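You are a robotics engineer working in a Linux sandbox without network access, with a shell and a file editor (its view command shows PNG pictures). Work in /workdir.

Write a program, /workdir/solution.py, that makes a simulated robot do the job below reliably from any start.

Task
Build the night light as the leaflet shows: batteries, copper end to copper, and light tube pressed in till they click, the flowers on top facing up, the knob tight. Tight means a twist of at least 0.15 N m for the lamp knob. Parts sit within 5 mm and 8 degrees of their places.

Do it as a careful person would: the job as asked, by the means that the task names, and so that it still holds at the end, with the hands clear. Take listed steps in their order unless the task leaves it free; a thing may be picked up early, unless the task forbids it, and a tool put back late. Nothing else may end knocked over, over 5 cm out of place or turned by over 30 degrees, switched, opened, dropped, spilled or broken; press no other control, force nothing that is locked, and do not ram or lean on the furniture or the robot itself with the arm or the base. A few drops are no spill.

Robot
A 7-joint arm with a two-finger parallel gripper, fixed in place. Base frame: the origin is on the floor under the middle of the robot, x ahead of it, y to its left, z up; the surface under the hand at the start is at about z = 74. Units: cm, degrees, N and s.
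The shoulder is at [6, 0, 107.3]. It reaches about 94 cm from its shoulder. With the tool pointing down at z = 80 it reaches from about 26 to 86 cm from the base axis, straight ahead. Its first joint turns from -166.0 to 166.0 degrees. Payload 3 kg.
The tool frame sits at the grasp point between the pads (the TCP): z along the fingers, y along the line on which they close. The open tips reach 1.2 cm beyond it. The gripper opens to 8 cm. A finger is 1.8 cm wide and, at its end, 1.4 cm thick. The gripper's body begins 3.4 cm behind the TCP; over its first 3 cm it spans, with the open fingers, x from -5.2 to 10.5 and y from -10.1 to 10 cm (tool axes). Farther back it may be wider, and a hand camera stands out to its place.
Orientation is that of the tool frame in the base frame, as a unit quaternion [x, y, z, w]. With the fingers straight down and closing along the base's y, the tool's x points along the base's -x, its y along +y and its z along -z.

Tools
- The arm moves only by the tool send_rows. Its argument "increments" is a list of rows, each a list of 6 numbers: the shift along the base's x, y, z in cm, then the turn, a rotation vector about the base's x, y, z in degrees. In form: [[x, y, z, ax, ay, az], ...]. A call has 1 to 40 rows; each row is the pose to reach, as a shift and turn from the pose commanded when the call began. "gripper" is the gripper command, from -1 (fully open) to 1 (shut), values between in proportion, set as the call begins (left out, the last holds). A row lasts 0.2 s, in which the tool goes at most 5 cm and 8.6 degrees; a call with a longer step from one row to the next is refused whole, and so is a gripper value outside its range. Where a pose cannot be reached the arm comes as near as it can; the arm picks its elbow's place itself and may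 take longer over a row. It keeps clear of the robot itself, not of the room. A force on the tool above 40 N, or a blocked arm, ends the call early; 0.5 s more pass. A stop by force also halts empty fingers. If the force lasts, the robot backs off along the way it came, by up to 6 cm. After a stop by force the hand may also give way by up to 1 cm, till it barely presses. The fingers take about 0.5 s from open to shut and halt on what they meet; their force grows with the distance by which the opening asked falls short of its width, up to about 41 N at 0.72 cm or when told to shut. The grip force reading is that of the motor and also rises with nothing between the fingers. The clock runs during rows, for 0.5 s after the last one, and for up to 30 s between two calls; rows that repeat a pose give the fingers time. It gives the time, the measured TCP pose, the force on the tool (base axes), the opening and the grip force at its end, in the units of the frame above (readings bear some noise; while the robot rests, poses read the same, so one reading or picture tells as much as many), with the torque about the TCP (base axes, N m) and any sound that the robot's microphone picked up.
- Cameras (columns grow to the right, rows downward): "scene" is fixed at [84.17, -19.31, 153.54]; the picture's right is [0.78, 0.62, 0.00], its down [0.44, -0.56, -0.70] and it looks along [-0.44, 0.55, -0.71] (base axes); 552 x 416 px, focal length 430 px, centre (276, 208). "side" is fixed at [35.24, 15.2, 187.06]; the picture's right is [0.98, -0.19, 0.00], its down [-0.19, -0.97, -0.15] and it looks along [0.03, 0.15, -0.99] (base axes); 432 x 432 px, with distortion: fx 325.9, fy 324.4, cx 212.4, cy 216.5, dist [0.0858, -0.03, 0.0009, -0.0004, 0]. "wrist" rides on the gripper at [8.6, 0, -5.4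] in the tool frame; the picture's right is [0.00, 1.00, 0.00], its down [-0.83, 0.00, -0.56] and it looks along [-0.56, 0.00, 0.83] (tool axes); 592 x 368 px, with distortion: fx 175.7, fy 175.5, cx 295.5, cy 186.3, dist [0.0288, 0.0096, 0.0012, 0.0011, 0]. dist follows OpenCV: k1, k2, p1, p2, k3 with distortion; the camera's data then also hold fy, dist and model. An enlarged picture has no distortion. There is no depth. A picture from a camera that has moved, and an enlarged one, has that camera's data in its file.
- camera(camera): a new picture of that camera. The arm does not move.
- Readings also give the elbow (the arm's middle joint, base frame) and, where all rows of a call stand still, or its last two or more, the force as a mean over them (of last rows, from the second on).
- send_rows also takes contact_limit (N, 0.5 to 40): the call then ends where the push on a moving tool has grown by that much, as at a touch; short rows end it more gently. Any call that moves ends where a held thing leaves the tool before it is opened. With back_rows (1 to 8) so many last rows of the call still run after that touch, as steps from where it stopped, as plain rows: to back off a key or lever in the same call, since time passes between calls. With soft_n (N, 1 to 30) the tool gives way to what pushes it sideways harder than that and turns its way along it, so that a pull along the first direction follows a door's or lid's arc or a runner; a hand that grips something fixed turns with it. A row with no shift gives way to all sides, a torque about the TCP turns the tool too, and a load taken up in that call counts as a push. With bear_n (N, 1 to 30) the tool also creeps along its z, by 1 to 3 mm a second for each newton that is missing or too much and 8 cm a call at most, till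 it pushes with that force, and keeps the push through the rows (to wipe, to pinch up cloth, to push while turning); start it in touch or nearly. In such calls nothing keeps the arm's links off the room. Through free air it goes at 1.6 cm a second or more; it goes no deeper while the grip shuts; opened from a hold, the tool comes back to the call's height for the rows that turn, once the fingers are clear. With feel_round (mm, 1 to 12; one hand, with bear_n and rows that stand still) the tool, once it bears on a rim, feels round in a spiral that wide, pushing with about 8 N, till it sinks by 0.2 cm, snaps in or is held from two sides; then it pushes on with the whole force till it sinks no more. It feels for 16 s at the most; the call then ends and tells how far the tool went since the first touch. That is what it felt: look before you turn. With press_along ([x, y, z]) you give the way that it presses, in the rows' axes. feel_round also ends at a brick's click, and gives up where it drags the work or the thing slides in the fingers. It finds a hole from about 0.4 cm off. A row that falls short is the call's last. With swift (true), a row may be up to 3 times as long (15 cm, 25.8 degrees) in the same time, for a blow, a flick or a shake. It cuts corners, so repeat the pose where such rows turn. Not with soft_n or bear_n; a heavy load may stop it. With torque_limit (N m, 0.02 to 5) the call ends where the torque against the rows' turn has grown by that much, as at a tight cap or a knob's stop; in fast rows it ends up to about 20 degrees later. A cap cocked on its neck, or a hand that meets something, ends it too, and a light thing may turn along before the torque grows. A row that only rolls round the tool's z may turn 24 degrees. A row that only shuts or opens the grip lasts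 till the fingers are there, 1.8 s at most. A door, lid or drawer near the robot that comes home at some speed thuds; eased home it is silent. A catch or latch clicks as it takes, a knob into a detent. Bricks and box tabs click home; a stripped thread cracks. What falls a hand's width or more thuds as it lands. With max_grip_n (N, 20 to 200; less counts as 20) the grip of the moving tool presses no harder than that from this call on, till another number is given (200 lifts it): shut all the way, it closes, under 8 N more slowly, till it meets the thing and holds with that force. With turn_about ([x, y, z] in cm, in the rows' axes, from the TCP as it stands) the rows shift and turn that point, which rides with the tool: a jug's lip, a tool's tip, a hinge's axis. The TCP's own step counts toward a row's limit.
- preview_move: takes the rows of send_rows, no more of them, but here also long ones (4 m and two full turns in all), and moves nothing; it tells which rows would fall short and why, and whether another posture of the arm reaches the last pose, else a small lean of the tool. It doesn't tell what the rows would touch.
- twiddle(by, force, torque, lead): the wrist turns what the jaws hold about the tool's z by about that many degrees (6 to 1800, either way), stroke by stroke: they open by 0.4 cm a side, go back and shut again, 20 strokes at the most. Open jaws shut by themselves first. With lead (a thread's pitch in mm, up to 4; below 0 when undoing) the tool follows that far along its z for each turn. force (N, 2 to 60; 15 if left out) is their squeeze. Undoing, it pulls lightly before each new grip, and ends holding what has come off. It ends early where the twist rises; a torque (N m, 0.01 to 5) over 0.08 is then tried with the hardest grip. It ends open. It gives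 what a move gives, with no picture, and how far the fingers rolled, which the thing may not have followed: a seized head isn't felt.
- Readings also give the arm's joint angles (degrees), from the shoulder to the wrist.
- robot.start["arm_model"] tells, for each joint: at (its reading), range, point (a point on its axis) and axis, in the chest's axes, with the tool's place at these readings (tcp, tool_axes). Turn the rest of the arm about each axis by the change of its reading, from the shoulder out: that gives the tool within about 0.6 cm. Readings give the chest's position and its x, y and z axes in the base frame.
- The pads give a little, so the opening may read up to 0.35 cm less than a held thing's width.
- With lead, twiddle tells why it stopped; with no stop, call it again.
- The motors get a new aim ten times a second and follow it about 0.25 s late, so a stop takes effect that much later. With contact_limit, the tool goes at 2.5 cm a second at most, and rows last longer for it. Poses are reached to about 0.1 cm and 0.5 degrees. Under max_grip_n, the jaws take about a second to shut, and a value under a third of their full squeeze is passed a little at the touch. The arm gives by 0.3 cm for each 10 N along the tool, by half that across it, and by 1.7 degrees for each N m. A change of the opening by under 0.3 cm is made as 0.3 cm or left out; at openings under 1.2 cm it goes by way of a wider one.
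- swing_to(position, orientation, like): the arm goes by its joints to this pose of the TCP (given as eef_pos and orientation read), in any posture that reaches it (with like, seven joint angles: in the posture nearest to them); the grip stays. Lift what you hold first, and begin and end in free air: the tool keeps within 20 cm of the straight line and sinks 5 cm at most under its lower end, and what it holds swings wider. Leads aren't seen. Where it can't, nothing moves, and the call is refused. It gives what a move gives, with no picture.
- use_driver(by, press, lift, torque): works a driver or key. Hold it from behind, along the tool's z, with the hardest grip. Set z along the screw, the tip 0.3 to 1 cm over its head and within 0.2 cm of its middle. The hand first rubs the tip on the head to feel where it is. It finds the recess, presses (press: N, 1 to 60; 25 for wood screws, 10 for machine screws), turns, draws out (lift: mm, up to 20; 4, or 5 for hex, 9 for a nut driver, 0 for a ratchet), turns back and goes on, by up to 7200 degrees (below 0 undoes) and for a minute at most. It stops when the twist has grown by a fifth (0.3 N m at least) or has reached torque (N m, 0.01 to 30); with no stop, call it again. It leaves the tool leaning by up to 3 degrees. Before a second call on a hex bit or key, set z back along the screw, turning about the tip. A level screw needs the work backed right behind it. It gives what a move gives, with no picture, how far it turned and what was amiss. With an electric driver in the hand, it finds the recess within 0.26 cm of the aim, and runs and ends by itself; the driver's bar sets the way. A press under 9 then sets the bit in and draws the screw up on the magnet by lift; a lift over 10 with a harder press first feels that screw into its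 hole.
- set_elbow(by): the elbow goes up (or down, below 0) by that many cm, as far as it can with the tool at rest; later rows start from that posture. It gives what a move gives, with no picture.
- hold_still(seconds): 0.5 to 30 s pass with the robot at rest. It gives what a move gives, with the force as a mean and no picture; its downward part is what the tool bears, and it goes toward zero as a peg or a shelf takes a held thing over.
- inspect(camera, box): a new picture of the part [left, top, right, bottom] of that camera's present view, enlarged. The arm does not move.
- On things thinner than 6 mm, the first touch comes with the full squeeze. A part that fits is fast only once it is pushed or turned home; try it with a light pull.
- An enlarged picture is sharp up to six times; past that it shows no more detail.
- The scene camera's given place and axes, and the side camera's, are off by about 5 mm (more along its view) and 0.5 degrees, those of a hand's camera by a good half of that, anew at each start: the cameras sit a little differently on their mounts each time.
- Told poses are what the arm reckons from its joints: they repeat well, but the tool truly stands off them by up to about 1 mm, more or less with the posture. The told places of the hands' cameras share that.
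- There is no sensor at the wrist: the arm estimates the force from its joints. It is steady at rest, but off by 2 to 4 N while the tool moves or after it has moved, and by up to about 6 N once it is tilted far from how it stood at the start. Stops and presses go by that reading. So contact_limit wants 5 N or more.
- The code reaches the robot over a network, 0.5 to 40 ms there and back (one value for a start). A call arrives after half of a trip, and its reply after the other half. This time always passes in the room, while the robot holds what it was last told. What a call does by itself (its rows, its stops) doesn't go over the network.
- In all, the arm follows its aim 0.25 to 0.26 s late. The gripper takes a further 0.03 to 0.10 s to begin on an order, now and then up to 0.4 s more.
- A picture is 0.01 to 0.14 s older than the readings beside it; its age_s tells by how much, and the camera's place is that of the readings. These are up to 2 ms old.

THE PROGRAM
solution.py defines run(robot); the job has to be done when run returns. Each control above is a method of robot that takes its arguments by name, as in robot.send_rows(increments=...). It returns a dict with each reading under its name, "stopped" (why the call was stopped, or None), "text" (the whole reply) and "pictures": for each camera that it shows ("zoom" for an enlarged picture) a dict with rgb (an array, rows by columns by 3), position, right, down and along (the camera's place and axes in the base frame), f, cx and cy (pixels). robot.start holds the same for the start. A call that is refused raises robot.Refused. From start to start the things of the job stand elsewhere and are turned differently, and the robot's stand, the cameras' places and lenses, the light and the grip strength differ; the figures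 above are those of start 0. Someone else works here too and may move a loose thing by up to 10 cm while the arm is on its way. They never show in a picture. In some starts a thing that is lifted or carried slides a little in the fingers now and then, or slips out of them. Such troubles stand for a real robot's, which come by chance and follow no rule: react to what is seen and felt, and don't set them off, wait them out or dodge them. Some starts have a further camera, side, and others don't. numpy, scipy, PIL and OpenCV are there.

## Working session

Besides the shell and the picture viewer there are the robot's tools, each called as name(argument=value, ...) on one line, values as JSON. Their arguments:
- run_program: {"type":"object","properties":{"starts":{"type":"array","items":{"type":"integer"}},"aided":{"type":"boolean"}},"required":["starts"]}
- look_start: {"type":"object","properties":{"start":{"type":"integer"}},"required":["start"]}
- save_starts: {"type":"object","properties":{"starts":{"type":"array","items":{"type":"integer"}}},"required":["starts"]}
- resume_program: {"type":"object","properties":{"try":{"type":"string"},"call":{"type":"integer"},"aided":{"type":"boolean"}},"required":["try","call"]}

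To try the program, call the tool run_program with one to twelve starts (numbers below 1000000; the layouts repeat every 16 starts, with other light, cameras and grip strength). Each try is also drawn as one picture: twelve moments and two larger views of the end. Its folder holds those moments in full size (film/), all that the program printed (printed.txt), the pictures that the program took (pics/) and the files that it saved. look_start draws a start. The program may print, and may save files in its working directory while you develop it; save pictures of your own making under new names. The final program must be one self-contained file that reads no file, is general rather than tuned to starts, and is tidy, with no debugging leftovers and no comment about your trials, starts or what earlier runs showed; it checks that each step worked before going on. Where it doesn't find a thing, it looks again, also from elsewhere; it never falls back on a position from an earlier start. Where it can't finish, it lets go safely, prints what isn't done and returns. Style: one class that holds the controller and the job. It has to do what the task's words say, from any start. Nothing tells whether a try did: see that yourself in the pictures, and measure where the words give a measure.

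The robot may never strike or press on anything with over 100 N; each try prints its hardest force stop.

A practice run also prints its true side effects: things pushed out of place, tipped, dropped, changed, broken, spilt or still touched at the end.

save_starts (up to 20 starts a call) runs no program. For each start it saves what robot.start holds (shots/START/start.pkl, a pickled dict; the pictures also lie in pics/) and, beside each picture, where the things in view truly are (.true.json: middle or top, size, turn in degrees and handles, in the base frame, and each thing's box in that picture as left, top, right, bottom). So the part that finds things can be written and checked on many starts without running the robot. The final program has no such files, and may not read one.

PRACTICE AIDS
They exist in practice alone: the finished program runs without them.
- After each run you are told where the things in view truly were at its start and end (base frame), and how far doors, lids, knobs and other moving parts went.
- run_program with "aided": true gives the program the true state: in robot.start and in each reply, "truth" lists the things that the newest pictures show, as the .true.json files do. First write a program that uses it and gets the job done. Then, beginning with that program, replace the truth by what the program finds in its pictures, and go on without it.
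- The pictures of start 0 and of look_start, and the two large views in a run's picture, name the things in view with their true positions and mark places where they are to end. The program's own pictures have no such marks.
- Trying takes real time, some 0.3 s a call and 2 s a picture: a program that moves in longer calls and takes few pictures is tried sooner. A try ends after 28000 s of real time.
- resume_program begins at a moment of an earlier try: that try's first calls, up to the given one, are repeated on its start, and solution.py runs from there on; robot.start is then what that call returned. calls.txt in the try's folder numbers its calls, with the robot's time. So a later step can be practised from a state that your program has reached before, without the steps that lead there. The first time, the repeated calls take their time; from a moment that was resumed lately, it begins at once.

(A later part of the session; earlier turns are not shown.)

```bash
cd /workdir && cat build.sh && wc -l src/*.py && ls runs | tail -30
```

```text
cd /workdir; cat src/*.py > job.py
  104 src/a_head.py
  145 src/b_parts.py
  223 src/c_vision.py
  104 src/d_find.py
   55 src/e_arm.py
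   66 src/f_plan.py
  605 src/g_job.py
 1302 total
004_start0
005_start0
006_start0
006_start3
006_start5
006_start7
007_start0
008_start17
008_start18
008_start20
008_start22
008_start24
008_start25
008_start26
008_start27
008_start28
008_start29
008_start30
008_start31
009_start0
010_start0
011_start0
012_start0
013_start0
014_start0
015_start0
016_start0
017_start0
018_start0
019_start0
```

```bash
cd /workdir && cat src/a_head.py src/b_parts.py src/c_vision.py
```

```text
"""Builds the night light: batteries, cover, light tube, five rings and discs, washer, knob.

Every part is found by its colour, measured by fitting its outline in enlarged pictures of the
hand's camera, measured once more in the hand, and checked in its place before the next is fetched.
Lengths are cm, angles degrees, poses 4 x 4 matrices; a part's z is its axis of revolution.
"""
from itertools import islice, product
from types import SimpleNamespace

import cv2
import numpy as np
from scipy.spatial.distance import cdist
from scipy.spatial.transform import Rotation

X, Y, Z = np.eye(3)
inv = np.linalg.inv

TABLE, MAT = 74.0, 74.8
SURE = 0.4
KNOB_TORQUE = 0.25


# ---------------------------------------------------------------- geometry

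def unit(v):
    v = np.asarray(v, float)
    return v / np.maximum(np.linalg.norm(v, axis=-1, keepdims=True), 1e-12)


def norm(v):
    return float(np.linalg.norm(v))


def angle(a, b):
    return float(np.degrees(np.arccos(np.clip(unit(a) @ unit(b), -1, 1))))


def heading(v):
    return float(np.degrees(np.arctan2(v[1], v[0])))


def turn(axis, degrees):
    return cv2.Rodrigues(unit(axis) * np.radians(degrees))[0]


def turn_onto(a, b):
    """The least rotation that takes the direction a to b."""
    axis = np.cross(a, b)
    if norm(axis) < 1e-9:
        axis = np.cross(a, X if abs(unit(a)[0]) < 0.9 else Y)
    return turn(axis, angle(a, b))


def pose(rotation=None, place=(0, 0, 0)):
    T = np.eye(4)
    if rotation is not None:
        T[:3, :3] = rotation
    T[:3, 3] = place
    return T


def shifted(T, by):
    return pose(T[:3, :3], T[:3, 3] + by)


def nudged(T, x):
    """T shifted by x[:3] and turned by the rotation vector x[3:] (radians), in its own axes."""
    return T @ pose(cv2.Rodrigues(np.asarray(x[3:], float))[0], x[:3])


def carry(T, points):
    return np.asarray(points, float) @ T[:3, :3].T + T[:3, 3]


def circle(radius, height, count):
    a = np.linspace(0, 2 * np.pi, count, endpoint=False)
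    return np.c_[radius * np.cos(a), radius * np.sin(a), np.full(count, height)]


def lattice(*sides):
    return np.array(list(product(*sides)), float)


def lines(segments, gap):
    """Points and tangents along straight edges."""
    runs = [np.linspace(a, b, int(norm(b - a) / gap) + 2) for a, b in np.array(segments, float)]
    return np.vstack(runs), np.vstack([np.tile(unit(run[1] - run[0]), (len(run), 1)) for run in runs])


def frame(y, z, place):
    """The pose with these y and z axes."""
    return pose(np.column_stack([np.cross(y, z), y, z]), place)


def apart(A, B):
    """How far two poses are apart: the distance and the angle."""
    return norm(A[:3, 3] - B[:3, 3]), np.degrees(norm(cv2.Rodrigues(A[:3, :3] @ B[:3, :3].T)[0]))


def pointing_down(yaw):
    """The tool's axes with the fingers down and the hand's camera looking toward yaw."""
    return turn(Z, yaw) @ np.diag([-1.0, 1.0, -1.0])


# ---------------------------------------------------------------- the parts and the hand

def solid(*profile):
    """A solid of revolution. Corners are (radius, height, shows as a line), outer side going up."""
    corners = np.array(profile, float)
    rh = corners[:, :2]
    along = np.roll(rh, -1, axis=0) - rh
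    low, high, radius = rh[:, 1].min(), rh[:, 1].max(), rh[:, 0].max()
    section = np.zeros((int((high - low) * 50) + 5, int(radius * 50) + 5), np.uint8)
    cv2.fillPoly(section, [np.round((rh - (0, low)) * 50 + (0, 2)).astype(np.int32)], 1)
    skin = [circle(r, h, max(1, int(9 * r))) for a, d in zip(rh, along)
            for r, h in a + np.outer(np.arange(0, 1, 0.7 / max(norm(d), 0.7)), d)]
    return SimpleNamespace(rh=rh, lined=corners[:, 2] > 0, normals=unit(np.c_[along[:, 1], -along[:, 0]]),
                           low=low, high=high, radius=radius, skin=np.vstack(skin),
                           section=cv2.erode(section, np.ones((5, 5), np.uint8)))


RING = solid((0.85, -0.9, 1), (1.4, -0.88, 1), (1.4, 0.88, 1), (0.85, 0.9, 1), (0.75, 0.8, 1), (0.75, -0.8, 1))
BATTERY = solid((0, -2.5, 0), (0.7, -2.48, 1), (0.7, 0.9, 1), (0.7, 2.36, 1), (0, 2.38, 0))
COVER = solid((1.1, 0, 0), (5.9, 0, 0), (5.9, 2.1, 0), (5.83, 2.26, 0), (5.6, 2.36, 0), (1.8, 2.7, 0),
              (1.79, 3.82, 1), (1.1, 3.84, 1))
TUBE = solid((0, -12.4, 0), (0.5, -12.4, 0), (0.5, -11.2, 0), (1.3, -11.2, 0), (1.3, -11.0, 1), (0.7, -11.0, 1),
             (0.7, -1.7, 1), (0.7, -0.5, 0), (0.38, 0, 1), (0, 0, 0))
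DISC = solid((0.75, -0.06, 1), (6.0, -0.06, 1), (6.0, 0.06, 1), (0.75, 0.06, 1))
WASHER = solid((0.8, -0.1, 1), (1.5, -0.1, 1), (1.5, 0.1, 1), (0.8, 0.1, 1))
KNOB = solid((0.7, -1.0, 1), (1.39, -1.0, 1), (1.39, 0.85, 0), (1.3, 0.95, 1), (0, 0.95, 0), (0, 0.6, 0), (0.7, 0.6, 0))
FOOT = solid((0, 0, 0), (6.1, 0, 0), (6.1, 1.55, 0), (1.05, 1.6, 0), (1.05, 5.48, 1), (0.7, 5.5, 1), (0.53, 5.33, 1),
             (0.53, 4.2, 0), (0, 4.2, 0))

CLIP_EDGES = [((s * xa, ya, 1.8), (s * xb, yb, 1.8)) for s in (-1, 1) for xa, ya, xb, yb in (
    (2.25, -2.7, 2.25, 2.7), (4.35, -2.7, 4.35, 2.7), (2.35, -2.82, 4.25, -2.82), (2.35, 2.82, 4.25, 2.82))]


def lies(level, *tilts):
    """Ways to lie, each a rotation and the level of the coloured spot; tilts are (degrees, directions)."""
    return [(turn(Z, 360 * k / count) @ turn(Y, tilt), level) for tilt, count in tilts for k in range(count)]


def band(radius, *heights):
    return np.vstack([circle(radius, h, 10) for h in heights])


def kind(shape, colours, radius, anchor, ways, patches, **rest):
    """A kind of part. It is spotted as a patch of these colours and radius, round the height anchor on its axis.

    patches are points that must show certain colours. It may be off its ways to lie by tilt and spin. The pads
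    take it at the height grip, where it is width wide, and reach depth beyond; two_faced parts fit either way up.
    """
    return SimpleNamespace(**{**dict(shape=shape, colours=colours, radius=radius, anchor=anchor * Z, ways=ways,
                                     patches=patches, segments=(), tilt=10, spin=0.01, grip=0.0, depth=0.6,
                                     width=2 * shape.radius, two_faced=False), **rest})


RING_COLOURS = ("red", "orange", "yellow", "green", "blue")
KINDS = {
    "foot": kind(FOOT, "black", 5.8, 1.6, [(turn(Z, a), 75.6) for a in range(0, 360, 8)],
                 [(circle(5.4, 1.6, 24), "black"), (lattice((-3.6, -3, 3, 3.6), (-2.2, -1, 0, 1, 2.2), (1.8,)), "grey azure"),
                  (lattice((-3.3, 3.3), (3.3, 3.55, 3.8), (1.6,)), "red copper")],
                 segments=CLIP_EDGES, tilt=0.1, spin=6),
    "battery": kind(BATTERY, "azure", 0.9, -0.8, lies(75.4, (90, 24)),
                    [(band(0.3, -2, -1.2, -0.4, 0.3), "azure"), (band(0.3, 1.4, 2), "copper")], depth=0.35, width=5.0),
    "cover": kind(COVER, "white", 5.6, 2.0, lies(76.7, (0, 1), (7, 4)), [(band(4, 2.3), "grey"), (band(5.3, 1.2), "grey")],
                  tilt=5, grip=3.3, depth=0.5, width=3.55),
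    "tube": kind(TUBE, "brass", 0.8, -0.9, lies(86.6, (0, 1)) + lies(75.5, (93, 36)),
                 [(band(0.3, -0.5, -1.2), "brass copper"), (band(0.3, -3, -5, -7, -9), "grey")], tilt=3, grip=-3.1, width=1.4),
    "washer": kind(WASHER, "red", 1.4, 0, lies(75.9, (0, 1)) + lies(74.9, (0, 1)) + lies(75.4, (30, 4)),
                   [(circle(1.15, 0, 20), "red")], tilt=6, depth=0.45, two_faced=True),
    "knob": kind(KNOB, "black", 1.4, 0, lies(75.7, (0, 1), (24, 4), (90, 6)), [(band(1.0, -0.6, 0.6), "black")], grip=0.1),
    "disc": kind(DISC, "red", 5.5, 0, lies(74.9, (0, 1), (10, 6)), [(band(5, 0), "red"), (band(2.5, 0), "red")],
                 tilt=4, depth=2.0, width=0.12, two_faced=True),
    "flower disc": kind(DISC, "black violet green", 5.5, 0, lies(74.9, (0, 1), (10, 6)),
                        [(band(5.5, 0), "black violet green")], tilt=4, depth=2.0, width=0.12),
    **{f"{colour} ring": kind(RING, colour, 1.4, 0, lies(75.5, (0, 1), (24, 5), (90, 5)),
                              [(band(1.1, -0.6, 0.6), colour)], two_faced=True) for colour in RING_COLOURS}}


def step(name, kind, height, rest=0.0):
    """A step of the leaflet: the part's place is at height over the foot's bottom; it first comes to rest above that."""
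    return SimpleNamespace(name=name, sort=kind, kind=KINDS[kind], height=height, rest=rest)


STEPS = [step("first battery", "battery", 2.58, 0.9), step("second battery", "battery", 2.58, 0.9),
         step("cover", "cover", 1.6), step("tube", "tube", 16.75, 0.1),
         *(part for k, colour in enumerate(RING_COLOURS) for part in (
             step(f"{colour} ring", f"{colour} ring", 6.66 + 1.92 * k),
             step(f"mirror disc {k + 1}", "disc", 7.62 + 1.92 * k) if k < 4 else step("flower disc", "flower disc", 15.3))),
         step("washer", "washer", 15.46), step("knob", "knob", 16.58, 0.8)]
STEP = {part.name: part for part in STEPS}
DISCS = [part.name for part in STEPS if part.kind.shape is DISC]


def lamp_kind(count):
    """The lamp as it shows after that many steps: its top wide part and what stands on that."""
    if count < 3:
        return KINDS["foot"]
    wide = max(i for i in range(count) if STEPS[i].kind.shape.radius > 5)
    base, top = STEPS[wide].kind, STEPS[wide].height + STEPS[wide].kind.shape.high
    if base.shape is COVER:
        profile = [(0, 0, 0), (6.1, 0, 0), (6.1, 1.55, 0)] + [(r, h + 1.6, r < 1.795) for r, h in COVER.rh[1:-1]]
    else:
        profile = [(0, top - 0.12, 0), (6, top - 0.12, 0), (6, top, 1)]
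    for part in STEPS[wide + 1:count]:
        radius, height = (1.3, 5.75) if part.sort == "tube" else (part.kind.shape.radius, part.height + part.kind.shape.high)
        profile, top = profile + [(radius, top, 1), (radius, height, 1)], height
    if count == 3:
        profile += [(1.05, 5.45, 1), (1.05, 5.5, 1), (0.7, 5.5, 1), (0.53, 5.33, 1), (0.53, 4.2, 0), (0, 4.2, 0)]
    elif top < 16:
        profile += [(0.7, top, 1), (0.7, max(15.05, top + 0.01), 1), (0.7, 16.25, 0), (0.38, 16.75, 1), (0, 16.75, 0)]
    else:
        profile += [(0, top, 0)]
    anchor = STEPS[wide].height + base.anchor[2]
    return kind(solid(*profile), base.colours, base.radius, anchor, lies(TABLE + anchor, (0, 1)),
                [(points + STEPS[wide].height * Z, colours) for points, colours in base.patches], tilt=0.4)


# The leaflet's board: its frame has its origin amid the lower edge, y up the page and z toward the reader.
LEAFLET = np.array([(-21, 0, -0.5), (21, 32.3, 0)])
LEAFLET_LEAN = turn(X, 55)
DISC_LEVEL, DISC_SPACING = 81.2, 5.6

# The hand's camera in the tool frame, as it is told; the true one is measured against the pads.
MOUNT = pose(np.array([[0, -0.8269, -0.5624], [1, 0, 0], [0, -0.5624, 0.8269]]), (8.6, 0, -5.43))

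PAD_EDGES = [((0.875, 4.948, -0.5), (0.875, 4.948, 0.65)), ((0.875, 5.435, -0.5), (0.875, 5.435, 0.65)),
             ((0.8, 4.82, -0.63), (-0.7, 4.82, -0.63)), ((0.875, 4.85, 0.927), (0.875, 4.1, 0.907)),
             ((-0.875, 4.75, -0.605), (-0.875, 4.1, -0.605))]

FINGER = [((-0.9, 0, -0.6), (0.9, 1.47, 1.2)), ((-1.0, 0.9, -1.0), (1.0, 1.72, -0.6)),
          ((-1.05, 0.9, -1.5), (1.05, 2.1, -1.0)), ((-1.2, 1.2, -3.4), (1.2, 2.7, -1.5))]
BODY = [((-2.2, -10.2, -6), (2.2, 10.2, -3.4)), ((-3.2, -10.3, -11.5), (3.2, 10.3, -6)),
        ((-5.4, -1.8, -8.5), (-3, 1.8, -4.5)), ((-4.6, -9.3, -16), (4.6, 10, -11)),
        ((3, -0.7, -10), (8, 0.7, -6.3)), ((7, -1.5, -8.6), (10.8, 1.5, -4.8))]


def hand_boxes(width):
    """Boxes (low corner, high corner) in the tool frame: eight for the fingers, then the body's."""
    right = np.array(FINGER, float) + (0, width / 2, 0)
    left = np.sort(right * (1, -1, 1), axis=1)
    return np.concatenate([right, left, BODY])


def box_corners(boxes):
    return np.stack([boxes[:, list(pick), [0, 1, 2]] for pick in product((0, 1), repeat=3)], axis=1)


# ---------------------------------------------------------------- pictures

def make_view(picture, fix, gain):
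    """A picture with its camera; fix corrects the camera's told pose, gain its colour cast."""
    told = pose(np.column_stack([picture["right"], picture["down"], picture["along"]]), picture["position"])
    rgb = cv2.GaussianBlur(np.asarray(picture["rgb"], np.float32) / 255, (0, 0), 0.8)
    rgb = np.clip(rgb * np.float32(gain), 0, 1)
    return SimpleNamespace(
        rgb=rgb, lab=cv2.cvtColor(rgb, cv2.COLOR_RGB2Lab),
        pose=told @ fix, told=told, screens=[], size=np.array(rgb.shape[1::-1]),
        f=np.array([picture["f"], picture.get("fy", picture["f"])]),
        centre=np.array([picture["cx"], picture["cy"]]) - 0.5,
        dist=np.asarray(picture.get("dist", np.zeros(5)), float))


def project(view, points):
    q = (np.asarray(points, float) - view.pose[:3, 3]) @ view.pose[:3, :3]
    xy = np.clip(q[..., :2] / np.maximum(q[..., 2:], 1e-3), -5, 5)
    if view.dist.any():
        k1, k2, p1, p2, k3 = view.dist
        x, y = xy[..., 0], xy[..., 1]
        r2 = x * x + y * y
        g = 1 + r2 * (k1 + r2 * (k2 + r2 * k3))
        xy = np.stack([x * g + 2 * p1 * x * y + p2 * (r2 + 2 * x * x),
                       y * g + p1 * (r2 + 2 * y * y) + 2 * p2 * x * y], axis=-1)
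    return xy * view.f + view.centre


def rays(view, pixels):
    xy = (np.asarray(pixels, float).reshape(-1, 2) - view.centre) / view.f
    if view.dist.any():
        xy = cv2.undistortPoints(xy[:, None], np.eye(3), view.dist)[:, 0]
    return unit(np.c_[xy, np.ones(len(xy))] @ view.pose[:3, :3].T)


def at_height(view, pixel, z):
    eye, ray = view.pose[:3, 3], rays(view, pixel)[0]
    return eye + ray * (z - eye[2]) / min(ray[2], -1e-3)


def pixels_per_cm(view, point):
    return view.f[0] / max((point - view.pose[:3, 3]) @ view.pose[:3, 2], 1.0)


def sample(image, pixels):
    p = np.asarray(pixels, np.float32)
    return cv2.remap(image, p[..., 0], p[..., 1], cv2.INTER_LINEAR, borderMode=cv2.BORDER_REPLICATE)


def in_sight(view, points):
    """Which points lie in the picture and aren't behind one of its screens (the hand, the leaflet)."""
    uv = project(view, points)
    seen = np.all((uv > 3) & (uv < view.size - 4), axis=-1)
    for T, boxes in view.screens:
        eye = carry(inv(T), view.pose[:3, 3])
        way = carry(inv(T), points) - eye + 1e-9
        for low, high in boxes:
            a, b = (low - eye) / way, (high - eye) / way
            enter, leave = np.minimum(a, b).max(-1), np.maximum(a, b).min(-1)
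            seen &= ~((enter < leave) & (enter < 0.995) & (leave > 0))
    return seen


def colour_gain(picture):
    """The gains that make the pale things in a picture (floor, wall, paper, fingers) grey."""
    rgb, gain = np.asarray(picture["rgb"], float)[::3, ::3].reshape(-1, 3) + 1, np.ones(3)
    for most in (0.28, 0.16, 0.1):
        top, least = (rgb * gain).max(1), (rgb * gain).min(1)
        pale = rgb[(top - least < most * top) & (top > 90) & (rgb.max(1) < 250)]
        if len(pale) > 200:
            gain = np.median(pale.mean(1, keepdims=True) / pale, axis=0)
    return gain


# hue from, hue to, saturation from, saturation to, value from, value to
COLOURS = {
    "red": (-22, 15, 0.2, 1, 0.12, 1), "orange": (15, 37, 0.54, 1, 0.2, 1), "yellow": (42, 72, 0.25, 1, 0.25, 1),
    "green": (90, 165, 0.2, 1, 0.1, 1), "blue": (214, 250, 0.33, 1, 0.1, 1), "azure": (192, 219, 0.38, 1, 0.15, 1),
    "copper": (10, 34, 0.45, 1, 0.2, 1), "brass": (35, 58, 0.5, 1, 0.15, 1), "wood": (20, 42, 0.2, 0.6, 0.2, 1),
    "black": (0, 360, 0, 0.4, 0, 0.36), "grey": (0, 360, 0, 0.2, 0.38, 1), "white": (0, 360, 0, 0.15, 0.5, 1),
    "violet": (255, 325, 0.12, 1, 0.25, 1)}


def coloured(view, pixels, colours):
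    """1 where the picture has one of the colours at these pixels (rows by columns by 2)."""
    h, s, v = np.moveaxis(cv2.cvtColor(sample(view.rgb, pixels), cv2.COLOR_RGB2HSV), -1, 0)
    mask = np.zeros(h.shape, bool)
    for h0, h1, s0, s1, v0, v1 in (COLOURS[colour] for colour in colours.split()):
        mask |= ((h - h0) % 360 <= h1 - h0) & (s >= s0) & (s <= s1) & (v >= v0) & (v <= v1)
    return mask.astype(np.float32)


def share(view, points, colours):
    """The share of the points in sight that have one of the colours, for each row of points."""
    rows = points.reshape(-1, *points.shape[-2:])
    seen = in_sight(view, rows)
    shares = (coloured(view, project(view, rows), colours) * seen).sum(1) / np.maximum(seen.sum(1), 0.3 * seen.shape[1])
    return shares.reshape(points.shape[:-2])


def spots(view, middle, half, colours, radius):
    """Places on the level of middle, best first, where a patch has the colours and its surround hasn't."""
    cell = max(half / 120, radius / 7)
    a = np.arange(-half, half, cell)
    grid = middle + np.stack([*np.meshgrid(a, a), np.zeros((len(a), len(a)))], axis=-1)
    mask = coloured(view, project(view, grid), colours) * in_sight(view, grid)
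    a = cell * np.arange(-int((1.5 * radius + 2) / cell), int((1.5 * radius + 2) / cell) + 1)
    r = np.hypot(*np.meshgrid(a, a))
    core, rim = (r <= radius).astype(np.float32), ((r > 1.25 * radius + 0.9) & (r <= a[-1])).astype(np.float32)
    worth = cv2.filter2D(mask, -1, core / core.sum() - 1.3 * rim / rim.sum(), borderType=cv2.BORDER_CONSTANT)
    found = []
    while len(found) < 5 and worth.max() > 0.22:
        peak = grid[np.unravel_index(worth.argmax(), worth.shape)]
        near = np.linalg.norm(grid - peak, axis=-1) < 2 * radius + 0.5
        found.append(grid[near & (worth > 0.85 * worth.max())].mean(0))
        worth[near] = 0
    return found


# ---------------------------------------------------------------- fitting outlines

def outline(shape, T, view):
    """Points and tangents, in the solid's frame, of the edges that it shows to the camera."""
    eye = carry(inv(T), view.pose[:3, 3])
    gap = max(0.13, shape.radius / 16)
    points, tangents = [], []
    for i, (r, h) in enumerate(shape.rh):
        if r > 0:
            out = circle(1, 0, int(np.clip(6.3 * r / gap, 30, 100)))
            before, after = (nr * (out @ eye - r) + nh * (eye[2] - h) > 0 for nr, nh in shape.normals[[i - 1, i]])
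            out = out[(before != after) | (before & shape.lined[i])]
            points.append(out * r + h * Z)
            tangents.append(np.cross(Z, out))
        (nr, nh), (r2, h2) = shape.normals[i], shape.rh[(i + 1) % len(shape.rh)]
        cosine = (nr * r - nh * (eye[2] - h)) / (nr * np.hypot(*eye[:2]) + 1e-9)
        if nr > 0.1 and abs(cosine) < 1 and h2 - h > 0.3:
            count = int(np.clip((h2 - h) / gap, 3, 40))
            s = (np.arange(count)[:, None] + 0.5) / count
            for a in np.arctan2(eye[1], eye[0]) + np.arccos(cosine) * np.array([-1, 1]):
                out = np.array([np.cos(a), np.sin(a), 0])
                start, end = out * r + h * Z, out * r2 + h2 * Z
                points.append(start + s * (end - start))
                tangents.append(np.tile(unit(end - start), (count, 1)))
    points, tangents = np.vstack(points), np.vstack(tangents)
    steps = np.geomspace(0.1, 2 * shape.radius + shape.high - shape.low, 24)
    walk = points[:, None] + steps[:, None] * unit(eye - points)[:, None]
    cells = np.stack([np.hypot(walk[..., 0], walk[..., 1]) * 50, (walk[..., 2] - shape.low) * 50 + 2], axis=-1)
    keep = ~sample(shape.section, cells).any(axis=1) & in_sight(view, carry(T, points))
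    return points[keep], tangents[keep]


def snap(view, points, tangents, reach):
    """The picture's edge across each expected edge point: its pixel, its normal and its clearness."""
    uv = project(view, points)
    along = unit(project(view, points + 0.01 * tangents) - uv)
    across = np.c_[-along[:, 1], along[:, 0]]
    steps = np.arange(-np.ceil(reach) - 2, np.ceil(reach) + 2.5)
    line = uv[:, None] + steps[:, None] * across[:, None]
    profile = sum(sample(view.lab, line + k * along[:, None]) for k in (-1.5, 0, 1.5)) / 3
    slope = np.linalg.norm(profile[:, 2:] - profile[:, :-2], axis=2)
    mid = slope[:, 1:-1]
    peak = (mid >= slope[:, :-2]) & (mid > slope[:, 2:])
    i, k = np.arange(len(uv)), (peak * mid / (mid + 8) * np.exp(-0.7 * (steps[2:-2] / reach) ** 2)).argmax(1)
    a, b, c = slope[i, k], slope[i, k + 1], slope[i, k + 2]
    offset = steps[k + 2] + np.clip(0.5 * (a - c) / np.minimum(a - 2 * b + c, -1e-6), -0.5, 0.5)
    return uv + offset[:, None] * across, across, peak[i, k] * b ** 2 / (b ** 2 + 9)


def fit(views, edges, start, spread, reach, rounds=8):
    """Moves a thing from the pose start till its edges lie on those of the views.

    edges(T, view) gives its edge points and tangents. spread is how far it may be off along and
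    about its own axes, reach how far (cm) its edges may be. Returns the pose and the share of its
    edges that were met.
    """
    x, spread = np.zeros(6), np.r_[spread[:3], np.radians(spread[3:])]
    for part in np.r_[np.linspace(0, 1, rounds - 1), 1]:
        T = nudged(start, x)
        trials = [nudged(start, x + 1e-3 * step) for step in np.diag(spread)]
        rows = []
        for view in views:
            points, tangents = edges(T, view)
            if len(points) < 8:
                continue
            world = carry(T, points)
            scale = pixels_per_cm(view, world.mean(0))
            close = max(1.5, 0.04 * scale)
            span = close * max(reach * scale / close, 1) ** (1 - part)
            found, across, clear = snap(view, world, tangents @ T[:3, :3].T, span)
            uv = project(view, world)
            slopes = [np.sum((project(view, carry(t, points)) - uv) * across, 1) * 1e3 for t in trials]
            rows.append(np.c_[np.column_stack(slopes) / span, np.sum((uv - found) * across, 1) / span, clear])
        if not rows:
            return start, 0.0
        rows = np.vstack(rows)
        J, miss, clear = rows[:, :6], rows[:, 6], rows[:, 7]
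        step = np.zeros(6)
        for width in (1.0, 0.6, 0.4, 0.4):
            weight = clear / (1 + ((miss + J @ step) / width) ** 2) ** 2
            step = -np.linalg.solve(J.T @ (weight[:, None] * J) + np.eye(6), J.T @ (weight * miss) + x / spread)
        x = x + step * spread
    return nudged(start, x), float(np.mean(clear * np.exp(-((miss + J @ step) / 0.8) ** 2)))


def best_fit(views, edges, starts, spread, reach):
    """The best of the fits from several starting poses."""
    rough = sorted((fit(views, edges, T, spread, reach, 6) for T in starts), key=lambda f: -f[1])
    return max((fit(views, edges, T, spread, reach / 2) for T, _ in rough[:3]), key=lambda f: f[1])


def edges_of(shape, offset=np.eye(4), segments=()):
    """The edge function of a solid that stands at offset in the fitted frame, and of further straight edges."""
    def edges(T, view):
        points, tangents = outline(shape, T @ offset, view)
        points, tangents = carry(offset, points), tangents @ offset[:3, :3].T
        if len(segments):
            more, along = lines(segments, 0.2)
            seen = in_sight(view, carry(T, more))
            points, tangents = np.vstack([points, more[seen]]), np.vstack([tangents, along[seen]])
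        return points, tangents
    return edges
```

```bash
cd /workdir && cat src/d_find.py src/e_arm.py src/f_plan.py
```

```text
# ---------------------------------------------------------------- finding things

def camera_fix(view):
    """How the hand's camera truly sits, from a view of the open pads, and how well their edges were met."""
    edges = np.array(PAD_EDGES)
    model = lines(carry(inv(MOUNT), np.vstack([edges, edges * (1, -1, 1)])), 0.06)
    starts = [nudged(view.told, [*by, 0, 0, 0]) for by in lattice((-0.3, 0, 0.3), (-0.3, 0, 0.3), (-0.6, 0, 0.6))]
    T, score = best_fit([view], lambda T, view: model, starts, [0.3, 0.3, 0.4, 0.2, 0.2, 0.2], 0.25)
    return inv(T) @ view.told, score


def colour_match(view, kind, T):
    return float(np.mean([min(1.0, share(view, carry(T, points), colours) / 0.7) for points, colours in kind.patches]) ** 2)


def spill(view, kind, T):
    """The share of the part's colour just outside its outline."""
    hull = cv2.convexHull(project(view, carry(T, kind.shape.skin)).astype(np.float32))[:, 0]
    around = np.vstack([hull + k * (np.roll(hull, 1, axis=0) - hull) for k in (0, 0.25, 0.5, 0.75)])
    around += unit(around - around.mean(0)) * 0.35 * pixels_per_cm(view, T[:3, 3])
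    return float(coloured(view, around[None], kind.colours).mean())


def measure(views, kind, starts, slack=0.5):
    """The part's pose near one of the starting poses, and how sure that is (0 to 1)."""
    spread = [slack, slack, slack, kind.tilt, kind.tilt, kind.spin]
    T, score = best_fit(views, edges_of(kind.shape, segments=kind.segments), starts, spread, slack * (0.8 + kind.radius / 6))
    return T, score * max(colour_match(view, kind, T) for view in views)


def recognise(view, kind, spot):
    """The pose of a part of this kind whose colour shows at the spot, and how sure that is."""
    pixel = project(view, spot)
    starts = [pose(R, at_height(view, pixel, level) - R @ kind.anchor) for R, level in kind.ways]
    if len(starts) > 12:
        starts = sorted(starts, key=lambda T: -sum(share(view, carry(T, p), c) for p, c in kind.patches))[:4]
    T, sure = measure([view], kind, starts)
    return T, sure * (1 - 0.6 * spill(view, kind, T))


def find_leaflet(view, foot):
    """The leaflet's board, which leans back behind the foot: no wood on it, and wood along its lower edges."""
    page = lattice(np.linspace(-20, 20, 9), (1, 6), (0,))
    around = np.vstack([lattice(np.linspace(-20, 20, 9), (-1.2,), (0,)), lattice((-22.2, 22.2), (1, 3, 5, 7), (0,))])
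    poses = np.array([pose(turn(Z, heading(foot) - 90 + yaw), [*foot[:2], TABLE]) @ pose(LEAFLET_LEAN, (side, back, 0))
                      for yaw, side, back in product(range(-30, 31, 3), range(-24, 25, 2), np.arange(9, 30, 1.2))])
    on, beside = (points @ poses[:, :3, :3].transpose(0, 2, 1) + poses[:, None, :3, 3] for points in (page, around))
    worth = share(view, beside, "wood") * share(view, on, "grey black")
    return poses[worth.argmax()], float(worth.max())


def rack_discs(rack):
    """The five discs' poses; the rack's frame lies amid the mirror discs, with z toward the front."""
    return [rack @ pose(None, (1.5 - k) * DISC_SPACING * Z) for k in range(5)]


def find_rack(view, middle):
    """The rack's frame, from the red that its four mirror discs show, and how well they cover it."""
    pixels = np.stack(np.meshgrid(*(np.arange(n) for n in view.size)), axis=-1)
    red = cv2.morphologyEx(coloured(view, pixels, "red").astype(np.uint8), cv2.MORPH_OPEN, np.ones((2, 2)))
    labels, stats = cv2.connectedComponentsWithStats(cv2.dilate(red, np.ones((15, 15))))[1:3]
    if len(stats) < 2:
        return None, 0.0
    red = (red > 0) & (labels == 1 + stats[1:, cv2.CC_STAT_AREA].argmax())
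    centre, tried = at_height(view, pixels[red].mean(0), DISC_LEVEL), []
    for bearing in heading(middle) + np.arange(-60, 61, 4):
        rack = frame(Z, -turn(Z, bearing)[:, 0], centre)
        for _ in range(4):
            drawn = np.zeros(red.shape, np.uint8)
            for disc in rack_discs(rack)[:4]:
                cv2.fillPoly(drawn, [np.round(project(view, carry(disc, circle(6, 0, 24)))).astype(np.int32)], 1)
            if drawn.any():
                tried.append((rack, float((red & (drawn > 0)).sum() / (red | (drawn > 0)).sum())))
                rack = shifted(rack, centre - at_height(view, pixels[drawn > 0].mean(0), DISC_LEVEL))
    return max(tried, key=lambda t: t[1], default=(None, 0.0))


def rack_edges(rack, view):
    """The upper rims of the five discs, in the rack's frame."""
    rim = circle(6, 0, 60)
    rim = rim[rim[:, 1] > -1]
    points = np.vstack([carry(disc, rim) for disc in rack_discs(np.eye(4))])
    seen = in_sight(view, carry(rack, points))
    return points[seen], np.tile(np.cross(Z, rim / 6), (5, 1))[seen]


def rim_tangent(centre, side):
    """Where the hand's camera sees a held disc's rim end, and the rim's outward normal there (tool frame)."""
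    way = (centre - MOUNT[:3, 3]) * (1, 0, 1)
    out = turn(Y, side * (90 + np.degrees(np.arcsin(6 / norm(way))))) @ unit(way)
    return centre + 6 * out, out


def rim_overshoot(view, tool, end, out):
    """How far beyond end the thin line of an edge-on rim runs, and how clear it is."""
    along, across = np.arange(-1.5, 1.2, 0.02), np.arange(-0.4, 0.4, 0.015)
    strip = sample(view.lab, project(view, carry(tool, end + along[:, None, None] * out + across[:, None] * Y)))
    slope = np.linalg.norm(cv2.GaussianBlur(strip[:, 2:] - strip[:, :-2], (1, 5), 0), axis=2)
    slope = cv2.dilate(slope, np.ones((1, 3)))
    line = np.cumsum(np.clip(np.minimum(slope[:, 8:], slope[:, :-8]) / 1.2 - 1.3, -1, 0.6), axis=0)
    i, j = np.unravel_index(line.argmax(), line.shape)
    return along[i] + 0.02, float(line[i, j] / (0.6 * max(i + 1, 20)))


# ---------------------------------------------------------------- the arm

def arm_of(start):
    model = start["arm_model"]
    chest = pose(np.transpose(start["chest axes"]), start["chest position"])
    axes = Rotation.from_matrix(np.transpose(model["tool_axes"])).as_matrix()
    return SimpleNamespace(at=np.array(model["at"]), range=np.array(model["range"]), points=carry(chest, model["point"]),
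                           axes=unit(np.array(model["axis"]) @ chest[:3, :3].T), tool=chest @ pose(axes, model["tcp"]))


def arm_at(arm, joints):
    """The tool's pose at these joint angles, and a point and the direction of each joint's axis."""
    turns = Rotation.from_rotvec(arm.axes * np.radians(joints - arm.at)[:, None]).as_matrix()
    R, t, points, axes = np.eye(3), np.zeros(3), np.zeros((7, 3)), np.zeros((7, 3))
    for i, step in enumerate(turns):
        points[i], axes[i] = R @ arm.points[i] + t, R @ arm.axes[i]
        R = R @ step
        t = points[i] - R @ arm.points[i]
    return pose(R, t) @ arm.tool, points, axes


def joints_for(arm, goal, joints=None):
    """Joint angles that reach goal with the elbow up and well within their ranges, or None."""
    low, high = arm.range[:, 0] + 6, arm.range[:, 1] - 6
    low[3], high[3] = 42, min(high[3], 162)
    fresh = joints is None
    if fresh:
        bearing = heading(goal[:3, 3] - 20 * goal[:3, 2] - arm.points[0])
        sideways = goal[:3, 2] @ turn(Z, bearing)[:, 1]
        joints = np.array([bearing, 25, 0, 105, 90 * sideways, 50 + 25 * abs(sideways), 0])
        T = arm_at(arm, joints)[0]
        across = turn_onto(T[:3, 2], goal[:3, 2]) @ T[:3, :2]
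        joints[6] = (heading(goal[:3, 0] @ across) - low[6] + 22) % 360 + low[6] - 22
    joints = np.clip(joints, low, high)
    for _ in range(30):
        T, points, axes = arm_at(arm, joints)
        miss = np.r_[(goal[:3, 3] - T[:3, 3]) / 30, cv2.Rodrigues(goal[:3, :3] @ T[:3, :3].T)[0][:, 0]]
        if norm(miss) < 1e-3:
            return joints
        J = np.vstack([np.cross(axes, T[:3, 3] - points).T / 30, axes.T])
        free = np.where((joints <= low) | (joints >= high), 0.02, 1.0) * (1, 1, 0.15, 1, 1, 1, 1)
        step = free * (J.T @ np.linalg.solve((J * free) @ J.T + 1e-4 * np.eye(6), miss))
        joints = np.clip(joints + np.degrees(step) / max(1, 2.5 * norm(step)), low, high)
    return None


def arm_balls(arm, joints):
    """Middles and radii of balls that cover the forearm and the wrist."""
    tool, points, axes = arm_at(arm, joints)
    elbow, wrist, forearm, side = points[3], points[5], axes[4], axes[5]
    links = [(elbow, wrist, 6.0), (wrist + 7.5 * side, wrist + 4 * side - 18 * forearm, 5.7),
             (wrist, carry(tool, -21 * Z), 5.7), (carry(tool, -25 * Z), carry(tool, -13 * Z), 5.2)]
    return np.vstack([np.c_[np.linspace(a, b, 6), np.full(6, radius)] for a, b, radius in links])


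def strain(arm, joints):
    """How awkward a posture is: elbow aside, arm stretched, or a joint near its end."""
    spare = np.minimum(joints - arm.range[:, 0], arm.range[:, 1] - joints)
    return abs(joints[2]) / 20 + max(0, 62 - joints[3]) / 15 + np.maximum(0, 25 - spare).sum() / 15


# ---------------------------------------------------------------- room to move

def box_gap(points, T, boxes):
    """The least distance from the points to boxes that stand in the frame T."""
    local = carry(inv(T), points)
    local = local[np.all((local > boxes[:, 0].min(0) - 5) & (local < boxes[:, 1].max(0) + 5), axis=1)]
    out = np.maximum(np.maximum(boxes[:, :1] - local, local - boxes[:, 1:]), 0)
    return float(np.sqrt((out ** 2).sum(-1).min(initial=25)))


def part_gap(points, T, shape):
    """The least distance from the points to the cylinder round a part."""
    x, y, z = carry(inv(T), points).T
    beyond = np.maximum(np.maximum(shape.low - z, z - shape.high), 0)
    return float(np.hypot(np.maximum(np.hypot(x, y) - shape.radius, 0), beyond).min(initial=5))


def arm_gap(points, arm, joints):
    balls = arm_balls(arm, joints)
    return float(min((cdist(points, balls[:, :3]) - balls[:, 3]).min(initial=5), (balls[:, 2] - balls[:, 3]).min() - MAT))


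def lowest(T, boxes):
    return float(carry(T, box_corners(boxes))[..., 2].min())


def hidden(points, tool, place):
    """Whether some of the points stand between the hand's camera and the place."""
    way = (tool @ MOUNT)[:3, 3] - place
    along = (points - place) @ unit(way)
    aside = np.linalg.norm(points - place - along[:, None] * unit(way), axis=1)
    return bool(np.any((along > 1.5) & (along < norm(way)) & (aside < 1.6)))


def backed(tool, by):
    return shifted(tool, -by * tool[:3, 2])


def grasps(kind, T):
    """Poses of the tool that take the part from above, each with how far it is from the plain way (degrees)."""
    axis, middle = T[:3, 2], carry(T, kind.grip * Z)
    if kind.shape is DISC or kind.shape is BATTERY:
        level = unit(axis * (1, 1, 1 if kind.shape is DISC else 0.5))
        reach = 6 if kind.shape is DISC else 0
        ways = [(y, turn(y, pitch) @ unit(y * y[2] - Z), pitch) for y in (level, -level) for pitch in range(-48, 49, 12)]
    else:
        reach, up = 0, axis if axis[2] > 0 else -axis
        ways = [(y, turn(y, pitch) @ -up, pitch) for y in circle(1, 0, 24) @ T[:3, :3].T for pitch in range(-120, 121, 10)]
    return [(frame(y, z, middle - (reach + 1.2 - kind.depth) * z), abs(pitch)) for y, z, pitch in ways if z[2] < -0.65]


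def seats(part, lamp, clips):
    """The poses in which the part fits the lamp; clips are the sides of the foot that still lack a battery."""
    if part.sort == "battery":
        return [lamp @ pose(turn(X, -90) @ turn(Z, spin), (3.3 * side, 0, part.height))
                for side in clips for spin in range(0, 360, 5)]
    return [lamp @ pose(turn(Z, spin) @ turn(X, flip), part.height * Z)
            for flip in (0, 180)[:1 + part.kind.two_faced] for spin in range(0, 360, 10)]
```

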